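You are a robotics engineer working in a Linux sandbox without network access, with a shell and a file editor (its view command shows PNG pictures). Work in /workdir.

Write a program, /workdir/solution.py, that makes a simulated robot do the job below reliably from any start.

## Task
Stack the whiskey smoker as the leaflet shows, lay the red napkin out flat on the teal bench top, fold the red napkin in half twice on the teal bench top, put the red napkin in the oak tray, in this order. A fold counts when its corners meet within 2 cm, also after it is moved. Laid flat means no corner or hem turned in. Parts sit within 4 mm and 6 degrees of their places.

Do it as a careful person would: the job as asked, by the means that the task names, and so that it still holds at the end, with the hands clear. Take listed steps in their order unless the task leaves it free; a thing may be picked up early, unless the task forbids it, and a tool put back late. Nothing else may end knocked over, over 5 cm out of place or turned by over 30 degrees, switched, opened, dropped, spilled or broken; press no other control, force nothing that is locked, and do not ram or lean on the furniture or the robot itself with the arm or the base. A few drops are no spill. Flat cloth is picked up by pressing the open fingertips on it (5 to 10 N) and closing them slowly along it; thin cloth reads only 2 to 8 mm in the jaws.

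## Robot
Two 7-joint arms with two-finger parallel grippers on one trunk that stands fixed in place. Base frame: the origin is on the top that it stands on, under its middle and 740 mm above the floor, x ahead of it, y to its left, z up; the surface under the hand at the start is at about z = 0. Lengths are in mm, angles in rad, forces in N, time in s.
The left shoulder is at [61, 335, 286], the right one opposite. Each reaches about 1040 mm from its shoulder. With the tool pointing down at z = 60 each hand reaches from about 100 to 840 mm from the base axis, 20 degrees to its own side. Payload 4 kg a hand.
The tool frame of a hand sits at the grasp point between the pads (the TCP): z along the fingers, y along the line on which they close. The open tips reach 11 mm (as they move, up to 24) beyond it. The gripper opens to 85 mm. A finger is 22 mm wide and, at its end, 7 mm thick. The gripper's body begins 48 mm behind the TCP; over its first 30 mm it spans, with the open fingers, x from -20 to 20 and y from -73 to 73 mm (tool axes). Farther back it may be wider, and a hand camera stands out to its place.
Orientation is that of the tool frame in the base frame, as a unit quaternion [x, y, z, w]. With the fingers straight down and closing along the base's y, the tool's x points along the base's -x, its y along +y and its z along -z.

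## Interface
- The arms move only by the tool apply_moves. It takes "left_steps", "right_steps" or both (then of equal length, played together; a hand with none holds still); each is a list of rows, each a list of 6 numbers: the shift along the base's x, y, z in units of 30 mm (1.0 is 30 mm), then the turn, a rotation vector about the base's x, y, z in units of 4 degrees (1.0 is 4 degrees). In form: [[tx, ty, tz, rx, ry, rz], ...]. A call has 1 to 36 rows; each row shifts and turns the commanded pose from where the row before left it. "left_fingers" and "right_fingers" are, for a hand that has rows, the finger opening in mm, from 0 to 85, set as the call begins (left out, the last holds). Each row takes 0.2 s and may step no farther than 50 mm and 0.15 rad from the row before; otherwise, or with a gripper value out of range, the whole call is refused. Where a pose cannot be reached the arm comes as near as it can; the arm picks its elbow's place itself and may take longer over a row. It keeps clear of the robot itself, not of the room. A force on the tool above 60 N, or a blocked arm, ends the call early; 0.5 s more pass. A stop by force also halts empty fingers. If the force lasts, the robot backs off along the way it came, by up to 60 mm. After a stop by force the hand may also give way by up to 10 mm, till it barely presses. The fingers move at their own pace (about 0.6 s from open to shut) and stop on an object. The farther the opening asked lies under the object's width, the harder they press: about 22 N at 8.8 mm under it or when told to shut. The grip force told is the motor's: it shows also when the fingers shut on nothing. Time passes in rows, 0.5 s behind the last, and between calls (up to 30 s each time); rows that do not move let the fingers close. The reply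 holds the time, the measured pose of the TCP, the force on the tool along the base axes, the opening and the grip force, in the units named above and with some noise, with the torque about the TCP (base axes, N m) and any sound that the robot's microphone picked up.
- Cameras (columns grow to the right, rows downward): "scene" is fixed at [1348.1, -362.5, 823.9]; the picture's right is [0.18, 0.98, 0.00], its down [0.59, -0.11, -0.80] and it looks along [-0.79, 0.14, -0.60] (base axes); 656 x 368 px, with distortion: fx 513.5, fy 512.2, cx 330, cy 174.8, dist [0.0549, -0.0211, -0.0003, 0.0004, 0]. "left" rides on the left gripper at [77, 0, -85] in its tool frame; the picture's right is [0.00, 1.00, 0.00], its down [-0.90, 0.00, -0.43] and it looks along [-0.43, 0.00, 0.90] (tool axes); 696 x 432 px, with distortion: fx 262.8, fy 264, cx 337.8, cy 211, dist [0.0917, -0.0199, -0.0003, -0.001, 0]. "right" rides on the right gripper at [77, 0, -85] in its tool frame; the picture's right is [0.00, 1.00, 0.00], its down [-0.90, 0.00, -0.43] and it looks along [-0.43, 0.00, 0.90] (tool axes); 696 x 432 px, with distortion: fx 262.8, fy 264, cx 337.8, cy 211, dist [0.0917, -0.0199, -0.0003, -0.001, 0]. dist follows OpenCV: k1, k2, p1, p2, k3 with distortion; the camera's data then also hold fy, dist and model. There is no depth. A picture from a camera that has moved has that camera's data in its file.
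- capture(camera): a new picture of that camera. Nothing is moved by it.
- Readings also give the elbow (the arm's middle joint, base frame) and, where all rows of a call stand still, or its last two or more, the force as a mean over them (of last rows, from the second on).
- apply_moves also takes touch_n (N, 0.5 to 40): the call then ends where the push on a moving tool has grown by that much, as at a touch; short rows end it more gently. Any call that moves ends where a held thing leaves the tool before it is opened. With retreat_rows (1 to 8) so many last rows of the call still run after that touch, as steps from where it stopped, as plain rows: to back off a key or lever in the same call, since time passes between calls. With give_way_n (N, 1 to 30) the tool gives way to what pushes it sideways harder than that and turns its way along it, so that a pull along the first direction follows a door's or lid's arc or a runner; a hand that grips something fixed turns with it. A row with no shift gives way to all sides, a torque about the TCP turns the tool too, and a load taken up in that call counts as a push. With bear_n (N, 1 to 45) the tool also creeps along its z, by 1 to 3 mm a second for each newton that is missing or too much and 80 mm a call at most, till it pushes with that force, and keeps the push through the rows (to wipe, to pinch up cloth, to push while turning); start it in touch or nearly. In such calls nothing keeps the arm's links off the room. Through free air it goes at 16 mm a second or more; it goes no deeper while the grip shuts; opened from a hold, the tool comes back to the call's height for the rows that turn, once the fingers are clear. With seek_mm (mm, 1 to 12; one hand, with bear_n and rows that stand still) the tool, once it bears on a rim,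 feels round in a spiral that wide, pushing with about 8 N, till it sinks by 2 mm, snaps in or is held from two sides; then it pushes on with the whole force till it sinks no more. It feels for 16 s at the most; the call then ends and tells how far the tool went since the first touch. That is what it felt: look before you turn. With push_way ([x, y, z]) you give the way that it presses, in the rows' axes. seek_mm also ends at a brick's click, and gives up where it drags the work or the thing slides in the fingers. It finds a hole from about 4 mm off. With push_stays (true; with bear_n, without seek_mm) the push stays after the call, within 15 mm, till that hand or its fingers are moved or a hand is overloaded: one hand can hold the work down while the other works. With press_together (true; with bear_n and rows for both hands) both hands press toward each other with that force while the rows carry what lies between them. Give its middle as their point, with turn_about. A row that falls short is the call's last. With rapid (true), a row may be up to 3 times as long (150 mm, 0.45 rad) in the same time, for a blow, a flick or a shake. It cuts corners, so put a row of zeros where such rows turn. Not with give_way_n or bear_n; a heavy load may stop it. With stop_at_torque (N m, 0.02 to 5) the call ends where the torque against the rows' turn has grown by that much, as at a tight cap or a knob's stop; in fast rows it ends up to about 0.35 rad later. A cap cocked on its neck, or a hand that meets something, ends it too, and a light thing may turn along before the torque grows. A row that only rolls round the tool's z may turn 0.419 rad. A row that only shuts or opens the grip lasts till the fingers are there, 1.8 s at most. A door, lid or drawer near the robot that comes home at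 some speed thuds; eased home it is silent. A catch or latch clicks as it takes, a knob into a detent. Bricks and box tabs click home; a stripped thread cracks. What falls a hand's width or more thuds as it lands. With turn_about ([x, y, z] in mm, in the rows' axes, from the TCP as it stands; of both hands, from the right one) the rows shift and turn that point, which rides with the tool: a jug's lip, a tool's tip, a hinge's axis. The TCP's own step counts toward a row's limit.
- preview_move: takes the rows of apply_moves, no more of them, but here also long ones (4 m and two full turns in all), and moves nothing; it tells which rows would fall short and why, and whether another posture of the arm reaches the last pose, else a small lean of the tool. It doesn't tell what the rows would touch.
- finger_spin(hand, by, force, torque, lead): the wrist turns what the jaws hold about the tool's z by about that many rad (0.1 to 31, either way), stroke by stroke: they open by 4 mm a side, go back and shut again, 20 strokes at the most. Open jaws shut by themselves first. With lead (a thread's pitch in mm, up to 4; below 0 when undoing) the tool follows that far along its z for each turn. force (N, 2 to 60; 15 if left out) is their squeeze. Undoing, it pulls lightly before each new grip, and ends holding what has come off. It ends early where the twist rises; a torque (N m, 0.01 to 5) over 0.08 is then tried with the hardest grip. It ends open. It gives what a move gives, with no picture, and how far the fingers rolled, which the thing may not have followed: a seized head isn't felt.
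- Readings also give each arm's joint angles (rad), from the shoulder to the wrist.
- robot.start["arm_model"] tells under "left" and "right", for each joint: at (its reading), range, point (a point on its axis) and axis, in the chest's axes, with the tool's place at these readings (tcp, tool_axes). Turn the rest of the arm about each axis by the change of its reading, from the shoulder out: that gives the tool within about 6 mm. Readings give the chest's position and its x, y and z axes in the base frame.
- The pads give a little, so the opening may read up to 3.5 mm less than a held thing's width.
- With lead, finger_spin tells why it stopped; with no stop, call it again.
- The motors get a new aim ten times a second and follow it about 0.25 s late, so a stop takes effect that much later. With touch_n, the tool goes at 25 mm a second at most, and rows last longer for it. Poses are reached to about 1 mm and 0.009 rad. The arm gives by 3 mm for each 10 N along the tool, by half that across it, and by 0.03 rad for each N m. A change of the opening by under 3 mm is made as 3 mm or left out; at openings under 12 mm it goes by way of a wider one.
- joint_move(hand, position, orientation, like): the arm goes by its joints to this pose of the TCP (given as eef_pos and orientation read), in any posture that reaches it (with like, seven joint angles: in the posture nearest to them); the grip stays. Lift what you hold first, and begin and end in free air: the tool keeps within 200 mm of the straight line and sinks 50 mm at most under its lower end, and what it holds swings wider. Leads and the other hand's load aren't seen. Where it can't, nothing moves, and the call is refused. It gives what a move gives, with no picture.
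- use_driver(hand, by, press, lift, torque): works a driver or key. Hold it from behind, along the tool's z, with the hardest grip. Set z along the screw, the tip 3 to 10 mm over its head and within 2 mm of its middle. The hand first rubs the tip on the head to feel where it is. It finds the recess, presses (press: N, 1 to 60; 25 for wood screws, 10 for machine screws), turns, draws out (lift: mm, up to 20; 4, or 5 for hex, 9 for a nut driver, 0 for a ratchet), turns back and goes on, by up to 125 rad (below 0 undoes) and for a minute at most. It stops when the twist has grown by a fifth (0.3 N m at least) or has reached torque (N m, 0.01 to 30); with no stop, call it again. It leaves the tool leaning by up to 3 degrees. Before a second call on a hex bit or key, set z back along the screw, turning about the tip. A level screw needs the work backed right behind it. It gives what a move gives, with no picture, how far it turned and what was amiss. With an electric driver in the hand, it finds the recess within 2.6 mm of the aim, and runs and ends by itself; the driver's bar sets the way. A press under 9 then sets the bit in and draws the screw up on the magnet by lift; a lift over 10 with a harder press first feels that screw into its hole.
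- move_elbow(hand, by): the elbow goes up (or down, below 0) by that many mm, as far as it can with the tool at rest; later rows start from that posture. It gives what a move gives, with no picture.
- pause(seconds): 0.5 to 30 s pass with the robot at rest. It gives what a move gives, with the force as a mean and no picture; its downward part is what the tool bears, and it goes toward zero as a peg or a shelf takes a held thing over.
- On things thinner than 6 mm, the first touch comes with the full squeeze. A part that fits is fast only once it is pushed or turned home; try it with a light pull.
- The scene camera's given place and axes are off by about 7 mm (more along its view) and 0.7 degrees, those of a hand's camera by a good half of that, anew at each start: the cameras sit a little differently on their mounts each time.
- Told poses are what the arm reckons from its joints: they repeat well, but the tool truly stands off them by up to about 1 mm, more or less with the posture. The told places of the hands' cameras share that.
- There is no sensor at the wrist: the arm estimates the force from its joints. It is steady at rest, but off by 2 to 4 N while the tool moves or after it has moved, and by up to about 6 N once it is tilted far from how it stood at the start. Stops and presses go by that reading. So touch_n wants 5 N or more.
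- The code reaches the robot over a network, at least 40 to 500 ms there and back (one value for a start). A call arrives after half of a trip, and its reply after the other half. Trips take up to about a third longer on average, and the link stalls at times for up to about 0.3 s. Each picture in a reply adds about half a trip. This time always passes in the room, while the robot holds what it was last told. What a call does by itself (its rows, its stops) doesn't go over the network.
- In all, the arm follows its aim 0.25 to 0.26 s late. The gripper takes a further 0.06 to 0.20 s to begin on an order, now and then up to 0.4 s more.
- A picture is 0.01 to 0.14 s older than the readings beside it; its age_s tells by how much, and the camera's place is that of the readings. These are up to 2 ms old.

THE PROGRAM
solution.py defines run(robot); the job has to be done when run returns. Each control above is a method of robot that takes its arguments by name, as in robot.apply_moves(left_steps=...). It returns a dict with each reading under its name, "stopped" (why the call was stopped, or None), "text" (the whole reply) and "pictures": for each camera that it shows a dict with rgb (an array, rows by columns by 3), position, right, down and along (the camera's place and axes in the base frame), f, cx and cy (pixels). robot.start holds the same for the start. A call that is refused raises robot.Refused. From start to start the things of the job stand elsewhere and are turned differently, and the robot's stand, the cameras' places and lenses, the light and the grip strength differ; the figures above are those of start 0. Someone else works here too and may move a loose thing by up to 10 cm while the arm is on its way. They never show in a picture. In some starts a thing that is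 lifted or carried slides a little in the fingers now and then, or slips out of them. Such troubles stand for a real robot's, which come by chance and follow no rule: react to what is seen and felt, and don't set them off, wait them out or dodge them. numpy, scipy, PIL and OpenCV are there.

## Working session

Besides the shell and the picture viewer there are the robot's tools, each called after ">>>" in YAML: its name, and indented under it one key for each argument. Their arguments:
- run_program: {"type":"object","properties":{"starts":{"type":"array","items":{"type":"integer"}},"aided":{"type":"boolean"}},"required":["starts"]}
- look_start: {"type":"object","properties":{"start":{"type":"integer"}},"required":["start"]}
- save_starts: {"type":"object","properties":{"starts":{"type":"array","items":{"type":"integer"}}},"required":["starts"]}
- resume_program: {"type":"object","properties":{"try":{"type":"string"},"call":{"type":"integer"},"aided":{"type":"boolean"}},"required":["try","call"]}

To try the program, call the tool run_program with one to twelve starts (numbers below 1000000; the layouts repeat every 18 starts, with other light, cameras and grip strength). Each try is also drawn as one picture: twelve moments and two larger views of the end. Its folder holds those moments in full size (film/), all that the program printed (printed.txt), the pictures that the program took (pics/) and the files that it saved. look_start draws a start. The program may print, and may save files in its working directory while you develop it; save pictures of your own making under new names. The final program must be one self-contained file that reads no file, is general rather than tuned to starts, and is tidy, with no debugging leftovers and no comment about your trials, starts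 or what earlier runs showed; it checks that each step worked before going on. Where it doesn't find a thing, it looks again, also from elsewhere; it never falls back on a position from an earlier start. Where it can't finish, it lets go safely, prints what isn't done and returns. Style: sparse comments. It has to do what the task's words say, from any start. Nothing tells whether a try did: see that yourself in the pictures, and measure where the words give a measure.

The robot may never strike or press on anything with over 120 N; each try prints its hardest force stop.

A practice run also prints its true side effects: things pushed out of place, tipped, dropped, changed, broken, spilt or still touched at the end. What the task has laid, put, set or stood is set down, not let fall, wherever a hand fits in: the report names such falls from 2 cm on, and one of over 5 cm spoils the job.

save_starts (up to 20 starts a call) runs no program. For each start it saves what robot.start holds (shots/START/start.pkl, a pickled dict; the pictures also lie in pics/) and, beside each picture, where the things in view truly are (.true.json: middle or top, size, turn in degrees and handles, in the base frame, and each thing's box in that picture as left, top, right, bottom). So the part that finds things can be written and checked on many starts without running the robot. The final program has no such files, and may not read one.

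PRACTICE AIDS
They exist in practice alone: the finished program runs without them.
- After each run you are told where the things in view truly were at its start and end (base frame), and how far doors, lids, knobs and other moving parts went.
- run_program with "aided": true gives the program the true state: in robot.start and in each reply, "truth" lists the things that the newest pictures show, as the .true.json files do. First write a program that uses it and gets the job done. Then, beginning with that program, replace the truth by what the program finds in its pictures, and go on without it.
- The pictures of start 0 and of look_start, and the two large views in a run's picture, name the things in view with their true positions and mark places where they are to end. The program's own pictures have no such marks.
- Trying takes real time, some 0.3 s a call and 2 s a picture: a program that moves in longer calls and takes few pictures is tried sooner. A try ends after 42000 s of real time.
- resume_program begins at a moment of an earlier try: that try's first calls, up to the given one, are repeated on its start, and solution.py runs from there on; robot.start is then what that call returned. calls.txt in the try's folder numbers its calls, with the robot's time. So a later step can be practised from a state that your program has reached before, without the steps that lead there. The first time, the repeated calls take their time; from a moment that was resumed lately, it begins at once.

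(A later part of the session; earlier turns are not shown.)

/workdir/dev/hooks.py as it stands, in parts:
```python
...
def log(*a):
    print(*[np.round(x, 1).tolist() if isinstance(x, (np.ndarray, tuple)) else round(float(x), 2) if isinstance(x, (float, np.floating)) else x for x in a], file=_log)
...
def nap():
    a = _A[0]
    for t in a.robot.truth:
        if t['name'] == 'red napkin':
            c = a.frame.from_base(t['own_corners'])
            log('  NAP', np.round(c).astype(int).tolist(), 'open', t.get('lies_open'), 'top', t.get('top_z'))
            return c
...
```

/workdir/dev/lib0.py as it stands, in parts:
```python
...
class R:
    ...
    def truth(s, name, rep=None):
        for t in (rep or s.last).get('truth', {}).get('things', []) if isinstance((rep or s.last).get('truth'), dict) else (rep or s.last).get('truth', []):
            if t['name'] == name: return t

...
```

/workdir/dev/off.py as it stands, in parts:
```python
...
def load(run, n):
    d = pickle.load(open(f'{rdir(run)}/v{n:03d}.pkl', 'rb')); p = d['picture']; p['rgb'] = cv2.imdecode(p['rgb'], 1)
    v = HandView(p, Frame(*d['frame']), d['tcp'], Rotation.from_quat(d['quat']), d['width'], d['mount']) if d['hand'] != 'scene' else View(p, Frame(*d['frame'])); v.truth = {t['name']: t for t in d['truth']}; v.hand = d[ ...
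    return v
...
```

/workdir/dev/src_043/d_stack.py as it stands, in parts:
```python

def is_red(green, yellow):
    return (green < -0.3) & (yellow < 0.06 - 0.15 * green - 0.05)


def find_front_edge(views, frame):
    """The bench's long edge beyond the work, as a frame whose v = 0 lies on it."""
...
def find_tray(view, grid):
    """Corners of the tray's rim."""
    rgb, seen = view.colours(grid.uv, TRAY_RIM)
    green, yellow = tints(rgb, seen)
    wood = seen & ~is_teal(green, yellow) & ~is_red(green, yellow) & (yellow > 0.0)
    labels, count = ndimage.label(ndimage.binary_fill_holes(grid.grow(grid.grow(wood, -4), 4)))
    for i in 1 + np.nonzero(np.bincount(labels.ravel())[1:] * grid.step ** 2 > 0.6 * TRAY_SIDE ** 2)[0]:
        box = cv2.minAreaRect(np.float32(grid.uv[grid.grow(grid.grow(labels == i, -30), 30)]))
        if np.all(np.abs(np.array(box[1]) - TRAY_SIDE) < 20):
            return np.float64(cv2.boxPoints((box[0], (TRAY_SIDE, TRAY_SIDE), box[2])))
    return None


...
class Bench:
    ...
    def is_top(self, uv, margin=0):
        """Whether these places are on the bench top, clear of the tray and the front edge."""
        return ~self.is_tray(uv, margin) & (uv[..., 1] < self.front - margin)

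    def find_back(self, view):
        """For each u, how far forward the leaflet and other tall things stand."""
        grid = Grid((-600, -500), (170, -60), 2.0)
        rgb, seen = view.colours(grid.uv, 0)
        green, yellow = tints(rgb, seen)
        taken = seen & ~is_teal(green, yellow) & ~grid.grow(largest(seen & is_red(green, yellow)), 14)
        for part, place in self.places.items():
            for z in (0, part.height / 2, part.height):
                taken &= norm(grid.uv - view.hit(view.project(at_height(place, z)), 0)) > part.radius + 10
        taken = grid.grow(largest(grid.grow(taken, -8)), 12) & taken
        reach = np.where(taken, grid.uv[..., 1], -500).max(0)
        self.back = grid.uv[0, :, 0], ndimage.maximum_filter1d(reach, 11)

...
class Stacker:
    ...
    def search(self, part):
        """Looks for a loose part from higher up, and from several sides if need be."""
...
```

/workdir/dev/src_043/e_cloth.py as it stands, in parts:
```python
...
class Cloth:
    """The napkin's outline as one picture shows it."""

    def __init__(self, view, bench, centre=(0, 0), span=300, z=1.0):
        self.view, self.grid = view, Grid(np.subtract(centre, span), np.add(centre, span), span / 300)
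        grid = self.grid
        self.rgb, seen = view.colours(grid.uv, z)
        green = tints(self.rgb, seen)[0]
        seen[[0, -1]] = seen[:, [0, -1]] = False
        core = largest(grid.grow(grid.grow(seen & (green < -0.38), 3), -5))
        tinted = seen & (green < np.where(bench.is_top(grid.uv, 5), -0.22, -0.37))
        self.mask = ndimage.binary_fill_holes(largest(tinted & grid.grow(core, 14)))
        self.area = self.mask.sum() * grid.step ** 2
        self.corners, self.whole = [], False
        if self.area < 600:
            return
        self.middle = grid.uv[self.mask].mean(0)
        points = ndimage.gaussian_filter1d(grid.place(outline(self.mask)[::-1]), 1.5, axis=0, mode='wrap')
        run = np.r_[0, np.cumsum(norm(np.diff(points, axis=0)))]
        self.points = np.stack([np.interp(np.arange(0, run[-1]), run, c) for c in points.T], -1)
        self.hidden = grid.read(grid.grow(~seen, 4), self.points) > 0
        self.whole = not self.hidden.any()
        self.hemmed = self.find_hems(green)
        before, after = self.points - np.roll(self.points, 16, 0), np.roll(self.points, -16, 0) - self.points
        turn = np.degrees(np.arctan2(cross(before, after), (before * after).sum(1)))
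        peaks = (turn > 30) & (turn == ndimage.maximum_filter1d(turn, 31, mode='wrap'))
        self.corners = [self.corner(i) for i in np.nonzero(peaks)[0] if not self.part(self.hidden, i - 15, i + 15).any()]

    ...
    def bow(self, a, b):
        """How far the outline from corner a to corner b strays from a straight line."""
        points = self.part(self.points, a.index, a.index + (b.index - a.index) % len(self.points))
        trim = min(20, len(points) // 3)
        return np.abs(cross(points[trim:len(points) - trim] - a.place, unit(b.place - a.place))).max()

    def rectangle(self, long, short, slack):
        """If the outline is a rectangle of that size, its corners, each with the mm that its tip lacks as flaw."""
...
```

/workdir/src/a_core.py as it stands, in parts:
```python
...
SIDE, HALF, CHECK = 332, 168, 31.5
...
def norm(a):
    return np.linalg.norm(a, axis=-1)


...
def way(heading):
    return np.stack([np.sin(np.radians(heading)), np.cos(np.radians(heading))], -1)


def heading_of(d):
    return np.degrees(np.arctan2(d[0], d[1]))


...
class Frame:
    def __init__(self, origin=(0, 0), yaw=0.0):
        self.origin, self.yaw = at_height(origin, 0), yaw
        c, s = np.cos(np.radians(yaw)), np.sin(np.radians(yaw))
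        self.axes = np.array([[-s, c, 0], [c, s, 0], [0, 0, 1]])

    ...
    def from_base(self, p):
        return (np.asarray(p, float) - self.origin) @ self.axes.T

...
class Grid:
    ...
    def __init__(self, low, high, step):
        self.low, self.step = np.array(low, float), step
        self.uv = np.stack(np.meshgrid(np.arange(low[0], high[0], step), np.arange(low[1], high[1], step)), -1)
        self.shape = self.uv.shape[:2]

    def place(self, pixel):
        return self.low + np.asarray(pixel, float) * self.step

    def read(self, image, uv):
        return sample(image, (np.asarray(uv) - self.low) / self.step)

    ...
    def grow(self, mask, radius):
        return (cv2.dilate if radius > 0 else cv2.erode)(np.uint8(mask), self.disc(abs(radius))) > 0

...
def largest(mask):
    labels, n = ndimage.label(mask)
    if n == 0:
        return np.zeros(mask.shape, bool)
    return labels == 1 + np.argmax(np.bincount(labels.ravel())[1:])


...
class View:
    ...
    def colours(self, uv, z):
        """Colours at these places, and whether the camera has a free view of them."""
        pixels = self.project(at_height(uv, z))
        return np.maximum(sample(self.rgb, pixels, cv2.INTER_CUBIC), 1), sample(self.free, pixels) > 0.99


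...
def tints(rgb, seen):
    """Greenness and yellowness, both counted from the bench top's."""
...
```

View /workdir/view/a.png

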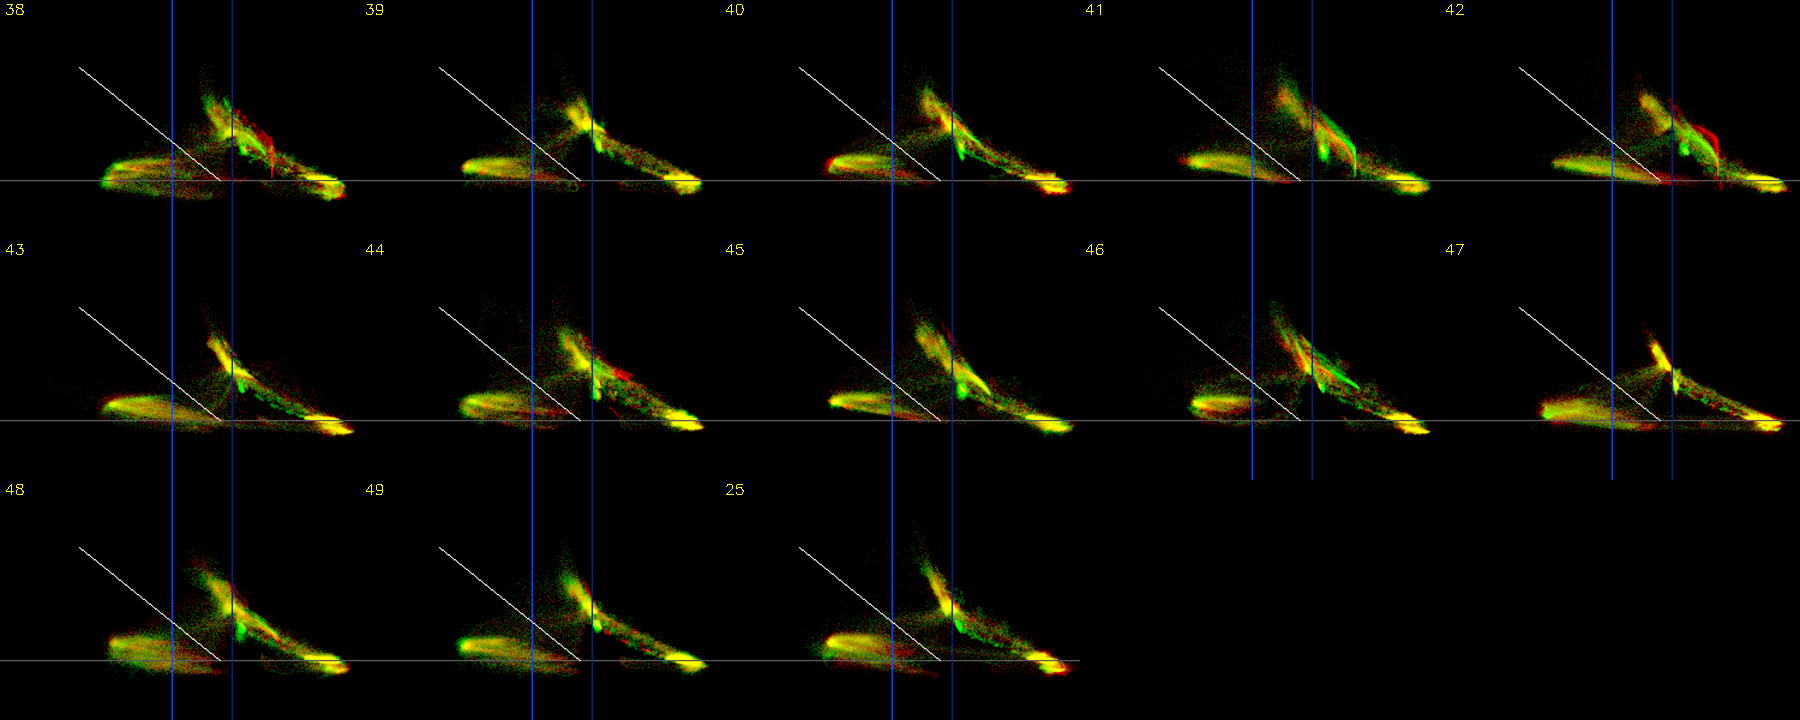

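```bash
cd /workdir; cp -r src dev/src_046; python3 - <<'P'
s=open('src/e_cloth.py').read()
s=s.replace("""        self.rgb, seen = view.colours(grid.uv, z)
        green = tints(self.rgb, seen)[0]
        seen[[0, -1]] = seen[:, [0, -1]] = False
        core = largest(grid.grow(grid.grow(seen & (green < -0.38), 3), -5))
        tinted = seen & (green < np.where(bench.is_top(grid.uv, 5), -0.22, -0.37))
        self.mask = ndimage.binary_fill_holes(largest(tinted & grid.grow(core, 14)))
""","""        self.rgb, seen = view.colours(grid.uv, z)
        green, yellow = tints(self.rgb, seen)
        seen[[0, -1]] = seen[:, [0, -1]] = False
        red = redness(green, yellow) * seen
        core = largest(grid.grow(grid.grow(red > 0.3, 3), -5))
        self.mask = ndimage.binary_fill_holes(largest((red > 0.2) & grid.grow(core, 14)))
""").replace("def __init__(self, view, bench, centre","def __init__(self, view, centre")
open('src/e_cloth.py','w').write(s)
s=open('src/d_stack.py').read()
s=s.replace("""def is_red(green, yellow):
    return (green < -0.3) & (yellow < 0.06 - 0.15 * green - 0.05)


""","").replace("~is_red(green, yellow)","(redness(green, yellow) < 0.2)").replace("seen & is_red(green, yellow)","seen & (redness(green, yellow) > 0.25)")
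open('src/d_stack.py','w').write(s)
s=open('src/a_core.py').read()
s=s.rstrip('\n')+'''


def redness(green, yellow):
    """About 0 for the bench top and for wood, and 0.25 or more for the napkin."""
    return -green - 1.25 * yellow
'''
open('src/a_core.py','w').write(s)
import re
for f in ('src/f_napkin.py','src/g_fold.py'):
    s=open(f).read(); s=re.sub(r"(Cloth\([^\n]*?\)), self\.bench, ",r"\1, ",s); open(f,'w').write(s)
P
grep -n "is_red\|Cloth(" src/*.py; cd dev; cat > t28.py <<'P'
"""strip features against truth"""
from off import *
import re
E=[]
for d in sorted(sum((glob.glob(f'/workdir/runs/{a}*') for a in sys.argv[1:]), [])):
    run=d.split('/')[-1]; mode=0; S=pickle.load(open(d+'/setup.pkl','rb')); fr=S['front']
    for line in open(d+'/log.txt'):
        m=re.match(r'\s*look (\w+) v(\d+) overview',line)
        if m: last=int(m[2])
        if line.startswith('< first_fold True'): mode=1
        m=re.match(r'\s*look (\w+) v(\d+) inspect',line)
        if m and mode:
            mode=0; v=load(run,last); k=v.frame.from_base(v.truth['red napkin']['own_corners']); c=Cloth(v).rectangle(SIDE,SIDE,20)
            f=sorted((x.place for x in c),key=lambda p:-p[1])[:2]; f=sorted(f,key=lambda p:p[0]); e=[p-k[cdist([p],k[:,:2]).argmin(),:2] for p in f]; E.append(np.r_[e[0],e[1]])
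            v=load(run,int(m[2])); k=v.frame.from_base(v.truth['red napkin']['own_corners']); cl=Cloth(v,(5,fr-110),270,3); c=cl.rectangle(SIDE,HALF,60)
            D=np.sort(np.sort(cdist(k,k),1)[:,1])
            if not c: print(run[-2:],m[2],'none'); continue
            P=sorted(c,key=lambda x:x.place[1]); (b0,b1),(f0,f1)=(sorted(s,key=lambda x:x.place[0]) for s in (P[:2],P[2:]))
            bows=[cl.bow(a,b) for a,b in zip(c,c[1:]+c[:1])]
            print(run[-2:],m[2],'true %2.0f %2.0f minv %3.0f minz %3.0f| len %3.0f %3.0f wid %3.0f %3.0f over %2.0f %2.0f back %3.0f %3.0f bow'%(D[0],D[-1],k[:,1].min()-fr,k[:,2].min(),norm(b0.place-b1.place),norm(f0.place-f1.place),norm(b0.place-f0.place),norm(b1.place-f1.place),f0.place[1]-fr,f1.place[1]-fr,fr-b0.place[1],fr-b1.place[1]),np.round(bows).astype(int),'flaw',[round(x.flaw) for x in (b0,b1,f0,f1)])
print(np.round(np.mean(E,0),1),np.round(np.std(E,0),1),np.round(np.min(E,0)),np.round(np.max(E,0)))
P
python3 t28.py 043 046
```

```text
src/f_napkin.py:25:            cloth = Cloth(arms.look('right'), centre)
src/f_napkin.py:78:            cloth = Cloth(arms.look(hand), corner.place, 120)
src/g_fold.py:48:        corners = Cloth(arms.look('left'), (centre, front - 110), 270, 3).rectangle(length, HALF, 26)
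src/g_fold.py:149:        cloth = Cloth(self.look_at_tray(), self.bench.tray.mean(0), 200, TRAY_FLOOR + 4)
24 032 true  7 18 minv   7 minz -12| len 334 335 wid 163 166 over 16 13 back 147 152 bow [1 3 1 4] flaw [3, 2, 9, 6]
24 051 true 13 15 minv   9 minz -12| len 326 337 wid 162 165 over 11 14 back 151 151 bow [1 7 1 9] flaw [3, 3, 5, 6]
25 030 true  8 13 minv   8 minz  -6| len 327 336 wid 167 168 over 15 13 back 152 155 bow [1 2 1 5] flaw [1, 3, 4, 6]
25 055 true  7 16 minv  11 minz  -8| len 335 336 wid 168 169 over 15 21 back 153 148 bow [1 5 0 4] flaw [2, 2, 5, 11]
26 045 true  7 10 minv   5 minz -14| len 332 339 wid 169 167 over 19 13 back 150 153 bow [1 3 1 7] flaw [3, 4, 16, 9]
27 034 true  6 16 minv   5 minz -11| len 332 336 wid 162 168 over 12 14 back 150 154 bow [2 5 1 5] flaw [2, 1, 8, 12]
27 057 true  9 28 minv  12 minz  -4| len 328 337 wid 167 171 over 15 16 back 152 154 bow [1 4 2 9] flaw [3, 4, 4, 9]
28 040 true 14 14 minv  -5 minz  -1| len 335 339 wid 164 155 over 15  3 back 149 152 bow [2 7 1 4] flaw [0, 13, 4, 1]
29 030 true  5 13 minv   9 minz  -9| len 328 340 wid 167 163 over 16 13 back 151 151 bow [1 2 1 7] flaw [2, 2, 5, 7]
29 051 true  5 11 minv  10 minz  -7| len 336 337 wid 167 167 over 16 16 back 151 151 bow [1 3 1 4] flaw [3, 2, 3, 10]
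30 033 true  4  7 minv  11 minz  -7| len 331 334 wid 164 166 over 16 16 back 148 150 bow [1 4 1 6] flaw [2, 3, 7, 8]
30 047 true  1 12 minv  10 minz  -8| len 338 340 wid 166 166 over 17 18 back 149 148 bow [1 2 2 2] flaw [2, 1, 6, 10]
31 034 true  9 15 minv   4 minz -13| len 334 338 wid 166 158 over 16  9 back 150 149 bow [2 5 2 4] flaw [2, 5, 8, 4]
32 033 true  5  9 minv   4 minz -13| len 335 336 wid 161 162 over 13 15 back 147 148 bow [1 6 2 5] flaw [2, 3, 6, 6]
32 050 true 18 36 minv   1 minz -33| len 332 345 wid 166 150 over 15  8 back 151 142 bow [3 4 2 7] flaw [3, 5, 10, 4]
33 030 true  9 18 minv   3 minz -16| len 325 341 wid 166 165 over 17 16 back 148 149 bow [1 2 1 6] flaw [1, 3, 8, 8]
33 056 true  4 11 minv   8 minz -13| len 333 335 wid 159 170 over  8 19 back 151 151 bow [2 5 1 4] flaw [1, 1, 2, 3]
34 037 true  3  8 minv   8 minz -10| len 331 333 wid 162 167 over 13 15 back 149 152 bow [1 4 1 3] flaw [2, 1, 9, 7]
34 061 true  6  6 minv   9 minz  -6| len 333 333 wid 163 167 over 11 16 back 152 151 bow [1 2 2 4] flaw [6, 2, 7, 6]
35 037 true  3 12 minv   3 minz -15| len 333 336 wid 167 161 over 17 13 back 150 149 bow [1 4 1 4] flaw [3, 2, 11, 7]
38 034 true  4  6 minv   9 minz -12| len 328 334 wid 167 164 over 19 14 back 148 150 bow [1 5 0 5] flaw [2, 3, 12, 6]
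39 037 true  6  9 minv   3 minz -14| len 330 335 wid 166 158 over 16  9 back 150 149 bow [1 6 1 5] flaw [2, 2, 8, 6]
40 037 true  1  8 minv   8 minz -13| len 336 334 wid 159 166 over 10 14 back 149 151 bow [1 6 1 2] flaw [3, 2, 8, 6]
41 040 true  4 16 minv  10 minz  -6| len 335 333 wid 164 163 over 11 11 back 153 152 bow [1 3 1 1] flaw [2, 2, 2, 4]
42 033 true  8 12 minv   4 minz  -4| len 327 339 wid 164 160 over 14 15 back 149 145 bow [2 3 1 5] flaw [2, 2, 7, 7]
43 033 true 20 35 minv   1 minz -31| len 338 341 wid 168 159 over 19  7 back 149 152 bow [1 9 3 9] flaw [4, 2, 10, 3]
44 034 true 10 11 minv   4 minz -13| len 330 339 wid 167 162 over 20 13 back 147 149 bow [1 5 2 3] flaw [3, 2, 13, 8]
45 037 true  6 14 minv   0 minz -14| len 333 335 wid 166 159 over 18 11 back 148 148 bow [1 5 1 5] flaw [2, 3, 9, 4]
46 037 true  5  6 minv  11 minz  -7| len 332 329 wid 162 165 over 11 17 back 151 149 bow [1 8 3 6] flaw [3, 3, 7, 5]
47 034 true 10 13 minv  -9 minz  -2| len 334 343 wid 163 158 over 13 -8 back 149 166 bow [ 2 10  1  8] flaw [3, 7, 7, 3]
48 040 true 16 24 minv  -6 minz -11| len 344 344 wid 167 159 over 16  8 back 151 151 bow [8 6 1 1] flaw [2, 11, 9, 14]
49 030 true 11 16 minv   5 minz -15| len 329 337 wid 166 165 over 19 16 back 147 149 bow [1 3 1 7] flaw [3, 2, 6, 10]
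49 075 true 12 40 minv  -8 minz -31| len 323 351 wid 160 169 over  9 18 back 150 150 bow [1 5 2 9] flaw [4, 1, 16, 14]
[-3.5 -0.1  1.2 -0.7] [3.4 2.  3.5 2.8] [-11.  -4.  -6.  -7.] [ 5.  5. 14.  9.]
```

```bash
cd /workdir/dev; cat > t29.py <<'P'
"""pinch place against the middle stripe"""
from off import *
import re
out=[]
for d in sorted(sum((glob.glob(f'/workdir/runs/{a}*') for a in sys.argv[1:]), [])):
    run=d.split('/')[-1]; L=open(d+'/log.txt').read().split('\n')
    for i,line in enumerate(L):
        m=re.match(r'\s*look (\w+) v(\d+) overview',line)
        if m: last=int(m[2])
        if line.startswith('> first_fold'):
            P={}
            for m in L[i+1:i+9]:
                if 'bear_n' in m:
                    q=re.search(r' ([lr])\((\S+) (\S+) (\S+) h(\S+)',m); P[q[1]]=np.array(q.groups()[1:3],float)
            nxt=next((m for m in L[i+1:] if 'NAP' in m),None)
            if nxt is None: continue
            res=np.array(eval(re.search(r'\[\[.*\]\]',nxt)[0]),float)
            v=load(run,last); nap=v.frame.from_base(v.truth['red napkin']['own_corners']); cl=Cloth(v); c=cl.rectangle(SIDE,SIDE,20); red=redness(*tints(cl.rgb,cl.mask|True))
            for h,s in (('r',1),('l',-1)):
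                back,fore=sorted(sorted((x.place for x in c),key=lambda p:s*p[0])[:2],key=lambda p:p[1]); al=heading_of(fore-back); mid=(back+fore)/2
                t=np.arange(-48,48.1,0.5); pts=mid+t[:,None,None]*way(al)+np.arange(6,28)[None,:,None]*way(al+90*s)
                prof=cl.grid.read(red,pts).mean(1); w=np.abs(t)<15; st=t[w][prof[w].argmin()]
                idx=np.argsort(s*nap[:,0])[:2]; b,f=idx[np.argsort(nap[idx,1])]
                ln=lambda p: p[1] if p[2]>-1 else 190+np.hypot(p[1]-190,p[2]-1)
                out.append(((P[h]-mid)@way(al)-st,st,(fore-166*way(al)-mid)@way(al),ln(res[f])-ln(res[b]),run[-2:]+h))
out.sort()
print(' | '.join('%s d%+.1f dv%+.0f'%(o[4],o[0],o[3]) for o in out))
A=np.array([o[:3] for o in out]); print('stripe-mid',A[:,1].mean(),A[:,1].std(),'stripe-(fore-166)',(A[:,1]-A[:,2]).mean(),(A[:,1]-A[:,2]).std())
P
python3 t29.py 043 046
```

```text
34l d-0.8 dv+1 | 28l d-0.1 dv+12 | 33r d+0.3 dv+0 | 30l d+0.5 dv+3 | 26l d+0.7 dv+1 | 34l d+0.9 dv+2 | 46l d+0.9 dv+3 | 31l d+0.9 dv-5 | 45l d+0.9 dv+3 | 27l d+1.1 dv-11 | 33l d+1.3 dv+10 | 35r d+1.4 dv+3 | 32l d+1.7 dv+2 | 27r d+1.8 dv-0 | 39l d+1.9 dv+1 | 24r d+1.9 dv+0 | 32r d+2.0 dv+4 | 30r d+2.1 dv+1 | 24l d+2.1 dv-3 | 27l d+2.1 dv+0 | 46r d+2.2 dv+4 | 26r d+2.3 dv+1 | 45r d+2.5 dv+1 | 38l d+2.5 dv+4 | 34r d+2.5 dv+3 | 44l d+2.7 dv+3 | 24l d+2.8 dv+1 | 27r d+2.9 dv+3 | 24r d+3.0 dv+3 | 31r d+3.1 dv+4 | 42l d+3.2 dv+12 | 29r d+3.5 dv+6 | 42r d+3.5 dv+3 | 47r d+3.6 dv+3 | 47l d+3.7 dv-1 | 48l d+3.7 dv-18 | 25r d+3.9 dv+2 | 28r d+4.0 dv+2 | 33r d+4.1 dv-1 | 29l d+4.3 dv+4 | 40l d+4.3 dv+1 | 25r d+4.8 dv-0 | 41l d+5.1 dv+3 | 29r d+5.3 dv+4 | 39r d+5.4 dv+3 | 35l d+5.5 dv-1 | 44r d+5.5 dv+9 | 48r d+5.5 dv+3 | 32r d+5.6 dv+2 | 30r d+5.7 dv+1 | 25l d+5.8 dv+7 | 38r d+5.9 dv+3 | 49l d+6.0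 dv+6 | 33l d+6.1 dv+4 | 34r d+6.3 dv+4 | 25l d+6.6 dv+8 | 40r d+6.6 dv+1 | 49r d+6.7 dv+2 | 41r d+6.9 dv+3 | 43r d+7.2 dv+1 | 30l d+7.5 dv+1 | 32l d+8.0 dv-32 | 29l d+8.6 dv+2 | 49l d+8.7 dv+2 | 43l d+9.5 dv-29 | 49r d+9.9 dv-42
stripe-mid -0.5681818181818182 2.222281048349025 stripe-(fore-166) 0.29078698182449403 2.257112162351541
```

```bash
cd /workdir && ls && ls dev src && wc -l src/*.py && cat src/a_core.py
```

```text
__pycache__
dev
pics
runs
shots
solution.py
src
start0
view
dev:
L.sh
M019.pkl
S.py
build.sh
e1.py
e10.py
e11.py
e12.py
e13.py
e14.py
e2.py
e3.py
e4.py
e5.py
e6.py
e7.py
e8.py
e9.py
f1.py
fl.py
hooks.py
kin.py
lib0.py
m.py
mont.py
off.py
raw.py
room.py
rw.py
sc.py
show.py
sq.py
src_037
src_040
src_042
src_043
src_046
src_old1
t1.py
t10.py
t11.py
t12.py
t13.py
t14.py
t15.py
t16.py
t17.py
t18.py
t19.py
t2.py
t20.py
t21.py
t22.py
t23.py
t24.py
t25.py
t26.py
t27.py
t28.py
t29.py
t3.py
t4.py
t5.py
t6.py
t7.py
t8.py
t9.py
tr.py
v.py
x1.py
x10.py
x11.py
x12.py
x13.py
x14.py
x15.py
x16.py
x17.py
x18.py
x19.py
x2.py
x3.py
x4.py
x5.py
x6.py
x7.py
x8.py
x9.py
xlib.py

src:
a_core.py
b_parts.py
c_arms.py
d_stack.py
e_cloth.py
f_napkin.py
g_fold.py
  219 src/a_core.py
  127 src/b_parts.py
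  146 src/c_arms.py
  378 src/d_stack.py
   97 src/e_cloth.py
  270 src/f_napkin.py
  207 src/g_fold.py
 1444 total
"""Stack the whiskey smoker, lay the napkin flat, fold it twice and put it in the tray.

Work is planned in bench coordinates (mm): u along the bench's front edge, v toward
that edge, z up. A hand's heading is where its camera looks: 0 along +v, 90 along +u.
"""
from collections import namedtuple
from itertools import permutations, product

import cv2
import numpy as np
from scipy import ndimage
from scipy.optimize import least_squares
from scipy.spatial.distance import cdist
from scipy.spatial.transform import Rotation

TRAY_SIDE, TRAY_RIM, TRAY_FLOOR = 245, 25, 6
SIDE, HALF, CHECK = 332, 168, 31.5
HAND_LENGTH, WRIST_REACH = 310, (265, 718)
HANDS = ('left', 'right')
MIRROR = {'left': -1, 'right': 1}
DOWN = Rotation.from_quat([0, 1, 0, 0])
Pose = namedtuple('Pose', 'u v z heading pitch roll spin', defaults=(0.0, 0.0, 0.0))


class Failed(Exception):
    pass


class Blocked(Failed):
    pass


def norm(a):
    return np.linalg.norm(a, axis=-1)


def unit(a):
    return a / np.maximum(norm(a), 1e-9)[..., None]


def cross(a, b):
    return a[..., 0] * b[..., 1] - a[..., 1] * b[..., 0]


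def way(heading):
    return np.stack([np.sin(np.radians(heading)), np.cos(np.radians(heading))], -1)


def heading_of(d):
    return np.degrees(np.arctan2(d[0], d[1]))


def wrap(angle):
    return (angle + 180) % 360 - 180


def at_height(uv, z):
    uv = np.asarray(uv, float)
    return np.concatenate([uv, np.broadcast_to(z, uv.shape[:-1])[..., None]], -1)


def tip_reach(opening):
    """How far the fingertips stand beyond the TCP."""
    return np.sqrt(57.15 ** 2 - (opening / 2 - 5.3) ** 2) - 32.4


class Frame:
    def __init__(self, origin=(0, 0), yaw=0.0):
        self.origin, self.yaw = at_height(origin, 0), yaw
        c, s = np.cos(np.radians(yaw)), np.sin(np.radians(yaw))
        self.axes = np.array([[-s, c, 0], [c, s, 0], [0, 0, 1]])

    def to_base(self, p):
        return np.asarray(p, float) @ self.axes + self.origin

    def from_base(self, p):
        return (np.asarray(p, float) - self.origin) @ self.axes.T

    def rotation(self, pose):
        lean = Rotation.from_euler('ZYX', [self.yaw + pose.heading, pose.pitch, pose.roll], degrees=True)
        return lean * DOWN * Rotation.from_euler('z', pose.spin, degrees=True)


class Grid:
    """A raster over the bench: columns along u, rows along v."""

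    def __init__(self, low, high, step):
        self.low, self.step = np.array(low, float), step
        self.uv = np.stack(np.meshgrid(np.arange(low[0], high[0], step), np.arange(low[1], high[1], step)), -1)
        self.shape = self.uv.shape[:2]

    def place(self, pixel):
        return self.low + np.asarray(pixel, float) * self.step

    def read(self, image, uv):
        return sample(image, (np.asarray(uv) - self.low) / self.step)

    def shifted(self, image, offset):
        move = np.float32([[1, 0, -offset[0] / self.step], [0, 1, -offset[1] / self.step]])
        return cv2.warpAffine(np.float32(image), move, self.shape[::-1])

    def disc(self, radius):
        n = 2 * int(round(radius / self.step)) + 1
        return cv2.getStructuringElement(cv2.MORPH_ELLIPSE, (n, n))

    def grow(self, mask, radius):
        return (cv2.dilate if radius > 0 else cv2.erode)(np.uint8(mask), self.disc(abs(radius))) > 0

    def ring_mean(self, image, inner, outer):
        n = int(outer / self.step) + 1
        r = np.hypot(*np.mgrid[-n:n + 1, -n:n + 1]) * self.step
        kernel = np.float32((r >= inner) & (r <= outer))
        return cv2.filter2D(np.float32(image), -1, kernel / kernel.sum(), borderType=cv2.BORDER_CONSTANT)


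def sample(image, pixels, method=cv2.INTER_LINEAR):
    pixels = np.float32(np.clip(pixels, -9, 9999))
    flat = pixels.reshape(-1, pixels.shape[-2] if pixels.ndim > 1 else 1, 2)
    out = cv2.remap(np.float32(image), flat[..., 0], flat[..., 1], method)
    return out.reshape(pixels.shape[:-1] + image.shape[2:])


def largest(mask):
    labels, n = ndimage.label(mask)
    if n == 0:
        return np.zeros(mask.shape, bool)
    return labels == 1 + np.argmax(np.bincount(labels.ravel())[1:])


def outline(mask):
    found = cv2.findContours(np.uint8(mask), cv2.RETR_EXTERNAL, cv2.CHAIN_APPROX_NONE)[0]
    return max(found, key=len)[:, 0]


class View:
    def __init__(self, picture, frame):
        self.picture, self.frame = picture, frame
        self.rgb = np.float32(picture['rgb']) + 6
        self.free = np.ones(self.rgb.shape[:2], np.uint8)
        self.lens = np.array([[picture['f'], 0, picture['cx']], [0, picture['fy'], picture['cy']], [0, 0, 1.0]])
        self.position = np.array(picture['position'])
        self.axes = np.array([picture[k] for k in ('right', 'down', 'along')])

    @property
    def eye(self):
        return self.frame.from_base(self.position)

    def project(self, points):
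        d = (self.frame.to_base(points) - self.position) @ self.axes.T
        x, y = np.moveaxis(d[..., :2] / np.maximum(d[..., 2:], 1e-3), -1, 0)
        k1, k2, p1, p2, k3 = self.picture['dist']
        r2 = np.minimum(x * x + y * y, 3.0)
        s = 1 + r2 * (k1 + r2 * (k2 + r2 * k3))
        x, y = x * s + 2 * p1 * x * y + p2 * (r2 + 2 * x * x), y * s + p1 * (r2 + 2 * y * y) + 2 * p2 * x * y
        return np.stack([x, y], -1) * self.lens.diagonal()[:2] + self.lens[:2, 2]

    def hit(self, pixels, z):
        """Where the rays of these pixels meet the level z."""
        xy = cv2.undistortPoints(np.float64(pixels).reshape(-1, 1, 2), self.lens, np.float64(self.picture['dist']))
        rays = at_height(xy[:, 0], 1) @ self.axes @ self.frame.axes.T
        eye = self.eye
        return (eye[:2] + rays[:, :2] * ((z - eye[2]) / rays[:, 2])[:, None]).reshape(np.shape(pixels))

    def colours(self, uv, z):
        """Colours at these places, and whether the camera has a free view of them."""
        pixels = self.project(at_height(uv, z))
        return np.maximum(sample(self.rgb, pixels, cv2.INTER_CUBIC), 1), sample(self.free, pixels) > 0.99


class HandView(View):
    """A picture of a hand's camera, without the fingers and with the error of its mount taken out."""

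    def __init__(self, picture, frame, tcp, rotation, opening, mount):
        super().__init__(picture, frame)
        self.tcp, self.rotation = np.array(tcp), rotation
        self.remount(mount)
        tip, half = tip_reach(opening), opening / 2
        for side in (-1, 1):
            finger = [(x, side * y, z) for x, y, z in (
                (13, half - 2, tip + 2), (13, half + 9, tip + 2), (-13, half - 2, tip + 2), (-13, half + 9, tip + 2),
                (-13, half - 2, tip - 40), (15, half + 16, tip - 38))]
            link = [(x, side * y, z) for x in (-20, 21) for y, z in (
                (half - 2, tip - 36), (half + 26, tip - 38), (76, -62), (0, -52), (0, -75))]
            for points in (finger, link):
                pixels = self.project(frame.from_base(self.tcp + rotation.apply(points)))
                cv2.fillConvexPoly(self.free, cv2.convexHull(np.int32(np.clip(pixels, -3000, 3000))), 0)
        self.free = cv2.erode(self.free, np.ones((11, 11), np.uint8), borderValue=0)

    def remount(self, mount):
        self.position = self.picture['position'] + self.rotation.apply(mount[:3])
        turn = Rotation.from_rotvec(self.rotation.apply(np.radians(mount[3:])))
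        self.axes = turn.apply([self.picture[k] for k in ('right', 'down', 'along')])


def greenness(rgb):
    return (rgb[..., 1] - rgb[..., 0]) / (rgb[..., 1] + rgb[..., 0])


def yellowness(rgb):
    return (rgb[..., 1] - rgb[..., 2]) / (rgb[..., 1] + rgb[..., 2])


def tints(rgb, seen):
    """Greenness and yellowness, both counted from the bench top's."""
    rgb = cv2.GaussianBlur(rgb, (0, 0), 0.8)
    green, yellow = greenness(rgb), yellowness(rgb)
    top = seen & (green > 0.04) & (yellow < 0.15)
    if top.sum() < 50:
        return green - 0.12, yellow - 0.06
    return green - np.percentile(green[top], 35), yellow - np.median(yellow[top])


def is_teal(green, yellow):
    return (green > -0.06) & (yellow < 0.09)


def redness(green, yellow):
    """About 0 for the bench top and for wood, and 0.25 or more for the napkin."""
    return -green - 1.25 * yellow
```

```bash
cd /workdir && cat src/g_fold.py
```

```text
class Folder(Napkin):
    """The first fold leaves the hems just over the front edge, where all layers can be taken by their faces."""
    RIDGE, OVERHANG, CENTRE = 17, 16, 12
    INSET, ARCH, FLIP, WIPE, HANG = 3, 115, 175, True, True

    def tipped(self, uv, z, heading, roll=0, spin=0, opening=0):
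        """The pose that has the tip of the lower finger at this place."""
        frame, attitude = self.arms.frame, (heading, 0, roll, spin)
        _, across, along = frame.rotation(Pose(0, 0, 0, *attitude)).as_matrix().T @ frame.axes.T
        return Pose(*np.r_[uv, z] - along * tip_reach(opening) + across * np.sign(across[2]) * opening / 2, *attitude)

    def gather(self, poses, follow=np.zeros(2)):
        """Pinches up a ridge under each hand."""
        self.arms.travel(150, {hand: BITE for hand in poses}, **{hand: pose._replace(z=60) for hand, pose in poses.items()})
        for hand, pose in poses.items():
            self.press(hand, pose)
        return self.shut({hand: follow for hand in poses})

    def first_fold(self, corners):
        """Takes the middles of the side hems and draws the hanging halves up over the front edge."""
        arms, front = self.arms, self.bench.front
        headings, poses = {'left': 90, 'right': 270}, {}
        for hand in HANDS:
            back, fore = sorted(sorted((c.place for c in corners), key=lambda p: MIRROR[hand] * p[0])[:2], key=lambda p: p[1])
            along = heading_of(fore - back)
            place = (back + fore) / 2 + 4 * way(along) + 13 * way(along + 90 * MIRROR[hand])
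            poses[hand] = Pose(*place, tip_reach(BITE) + 4, along + headings[hand])
        if not self.gather(poses):
            return False
        left, right = (np.array(arms.pose(hand)[:2]) for hand in HANDS)
        half, middle, flap = norm(left - right) / 2 + 1, (left + right) / 2, SIDE / 2 - self.RIDGE
        end = front + self.OVERHANG - flap
        stations = [(*middle, flap + 30)] + [(self.CENTRE, v, z) for v, z in (
            (front + 40, flap + 30), (front + 40, flap - 60), (front - 20, 45), (end + 25, 25), (end, 10))]
        if not arms.move(speed=30, **{hand: [self.tipped((u - MIRROR[hand] * half, v), z, headings[hand])
                                             for u, v, z in stations] for hand in HANDS}):
            return False
        self.release_tips({hand: way(180) for hand in HANDS}, 1)
        return True

    def inspect(self, length):
        """If the napkin lies folded at the front, the ends of its back side and of its front side, from right to left."""
        arms, front = self.arms, self.bench.front
        centre = self.CENTRE + (SIDE - length) / 2
        arms.travel(150, {'left': 85}, left=Pose(centre, front - 85, 240, 180), right=self.PARKED['right'])
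        corners = Cloth(arms.look('left'), (centre, front - 110), 270, 3).rectangle(length, HALF, 26)
        if corners is None or max(c.flaw for c in corners) > 30:
            return None
        places = sorted((c.place for c in corners), key=lambda p: p[1])
        back, fore = (np.array(sorted(side, key=lambda p: p[0])) for side in (places[:2], places[2:]))
        return (back, fore) if abs(heading_of(fore[1] - fore[0]) - 90) < 20 else None

    def grip_hems(self, u, heading, roll, spin=0):
        """The slanted left hand takes all layers where they stand out over the edge. Returns the place of its tips."""
        arms, opening = self.arms, 44
        tips = np.array([u, self.bench.front + 2.5 + 11 * abs(way(heading)[1])])

        def at(gap, z, width=opening):
            return self.tipped(tips + (0, gap), z, heading, roll, spin, width)

        arms.travel(150, {'left': opening}, left=at(40, -25))
        arms.move(left=[at(1, -25), at(1, 2)], speed=10, within=1.5)
        arms.glide({'left': [at(0, 3, 0)]}, opening / 4 + 1, {'left': 0})
        arms.rest(['left'], 2)
        return tips if self.holds('left') else None

    def drop_hems(self):
        """Opens the slanted left hand a little and draws it off the hems."""
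        arms = self.arms
        pose = arms.pose('left')._replace(z=arms.pose('left').z + 4)
        arms.glide({'left': [pose]}, 3, {'left': 14}, settle=1)
        u, v = way(pose.heading - 90)
        arms.move(left=[pose._replace(u=pose.u + u * run, v=pose.v + v * run, z=pose.z + rise)
                        for run, rise in ((25, 5), (40, 25))], speed=12, within=8)
        arms.move(left=[arms.raised('left', 110), Pose(pose.u + 40 * u, pose.v + 40 * v, 160, 110)], within=8)

    def second_fold(self, back, fore):
        """Turns the right half over like a page: the left hand has its hems, the right one its end of the crease."""
        arms, along = self.arms, unit(back[1] - back[0])
        heading = heading_of(along) + 90
        hems = self.grip_hems(fore[0, 0] + self.INSET, 116, 62, -self.FLIP)
        pose = self.grip_at(Corner(0, back[0] - 8 * way(heading), along, 0), heading)
        if hems is None or not self.gather({'right': pose}, along * BITE / 2):
            self.release(['right'])
            self.drop_hems()
            return False
        crease = np.array(arms.pose('right')[:2])
        runs = [along * ((side[0] + side[1] - 2 * grip) @ along) for side, grip in ((fore, hems), (back, crease))]
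        left, right = [], []
        for angle in np.linspace(0, np.pi, 13)[1:]:
            share, rise = (1 - np.cos(angle)) / 2, np.sin(angle)
            left.append(self.tipped(hems + share * runs[0] - (0, 6 * rise), 3 + 9 * share + self.ARCH * rise,
                                    116 - 40 * share ** 2, 62 + 30 * rise * (1 - 0.6 * share), -self.FLIP * (1 - np.sin(angle / 2))))
            right.append(self.tipped(crease + share * runs[1], 4 + 6 * share + 0.78 * self.ARCH * rise, heading, 25 * share))
        if not arms.move(left=left, right=right, speed=25):
            return False
        arms.rest(['right'], 2, 18)
        end = right[-1]
        arms.move(right=[end._replace(u=end.u + run, z=end.z + rise) for run, rise in ((14, 3), (30, 30))], speed=10, within=8)
        arms.move(right=Pose(end.u + 20, end.v, 90, heading))
        if self.WIPE:
            self.iron({'right': (Pose(*back[1] - 12 * way(heading), 0, heading), along)},
                      [(-55, 40), (-55, 9), (-8, 8), (-8, 1), (-8, 20)], 0)
        self.drop_hems()
        return True

    def stow(self, fore):
        """Takes the four tips and trails the napkin into the tray along a diagonal."""
        arms, centre = self.arms, self.bench.tray.mean(0)
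        tips = self.grip_hems(fore[1, 0] - 15, 105, 70)
        if tips is None:
            self.drop_hems()
            return False
        if self.HANG:
            path = [self.tipped(tips + (0, -15), 60, 108, 55), self.tipped(tips + (-30, -80), 200, 115, 25),
                    self.tipped(tips + (-20, -130), 280, 120, 10), self.tipped(centre - 135 * way(45), 275, 120, 10)]
            if not arms.move(left=path, speed=25):
                return False
            path = [self.tipped(centre + along * way(45), z, heading, roll) for along, z, heading, roll in (
                (-120, 225, 120, 15), (-30, 180, 115, 25), (70, 85, 110, 45), (115, 27, 108, 55))]
        else:
            path = [self.tipped(tips + (5, -15), 60, 108, 50), self.tipped(tips + (20, -45), 100, 150, 15)]
            path += [self.tipped(centre + along * way(135), z, 180) for along, z in ((-100, 100), (0, 90), (80, 45), (108, 18))]
        if not arms.move(left=path, speed=25, within=8):
            return False
        if self.HANG:
            self.drop_hems()
        else:
            arms.rest(['left'], 2, 16)
            pose = arms.pose('left')
            arms.move(left=[pose._replace(u=pose.u + 10, z=pose.z + 8), pose._replace(u=pose.u + 12, z=120)], speed=15, within=8)
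        return True

    def look_at_tray(self):
        arms, bench = self.arms, self.bench
        centre = bench.tray.mean(0)
        for shift, z in ((0, 330), (50, 400), (-30, 440)):
            arms.travel(200, {'left': 85}, left=Pose(centre[0] - 70, centre[1] + shift, z, 90, -5), right=self.PARKED['right'])
            view = arms.look('left')
            tray = find_tray(view, Grid(centre - 280, (centre[0] + 280, bench.front - 6), 2.0))
            if tray is not None:
                bench.tray = tray
                break
        return view

    def in_tray(self):
        cloth = Cloth(self.look_at_tray(), self.bench.tray.mean(0), 200, TRAY_FLOOR + 4)
        return bool(cloth.rectangle(HALF, HALF, 20)) and all(
            cv2.pointPolygonTest(np.float32(self.bench.tray), p.tolist(), False) > 0 for p in cloth.points[::10])

    def run(self, corners):
        """From the flat napkin on. A step is tried again for as long as it leaves the napkin as it was."""
        if not self.first_fold(corners):
            return False
        for _ in range(3):
            sides = self.inspect(SIDE)
            if sides is None:
                return False
            if self.second_fold(*sides):
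                break
            self.lay_down()
        else:
            return False
        self.look_at_tray()
        for _ in range(3):
            sides = self.inspect(HALF)
            if sides is None:
                return False
            if self.stow(sides[1]):
                return self.in_tray()
            self.lay_down()
        return False


def let_go(arms):
    """Lowers a hand that still holds something till it touches, opens it and lifts it clear."""
    for hand in HANDS:
        if arms.width(hand) > 0.6 and arms.state[hand + '_gripper_force'] > 5:
            arms.glide({hand: [arms.pose(hand)._replace(z=TIPS + 5)]}, 10, touch_n=8)
            arms.rest([hand], 2, min(arms.width(hand) + 25, 85))
        arms.glide({hand: [arms.raised(hand, 220)]}, 30)


def run(robot):
    np.random.seed(0)
    arms = Arms(robot)
    bench = Bench(arms)
    undone = ['stacking the smoker', 'laying out, folding and stowing the napkin']
    try:
        bench.survey()
        Stacker(arms, bench).run()
        undone.pop(0)
        spreader, folder = Spreader(arms, bench), Folder(arms, bench)
        for attempt in range(8):
            try:
                if folder.run(spreader.lay_flat(attempt > 0)):
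                    print('done')
                    return
                folder.lay_down()
            except Blocked:
                spreader.recover()
        raise Failed('the folds did not come out right')
    except (Failed, robot.Refused) as error:
        let_go(arms)
        print(f"not done: {'; '.join(undone)} ({error})")
```

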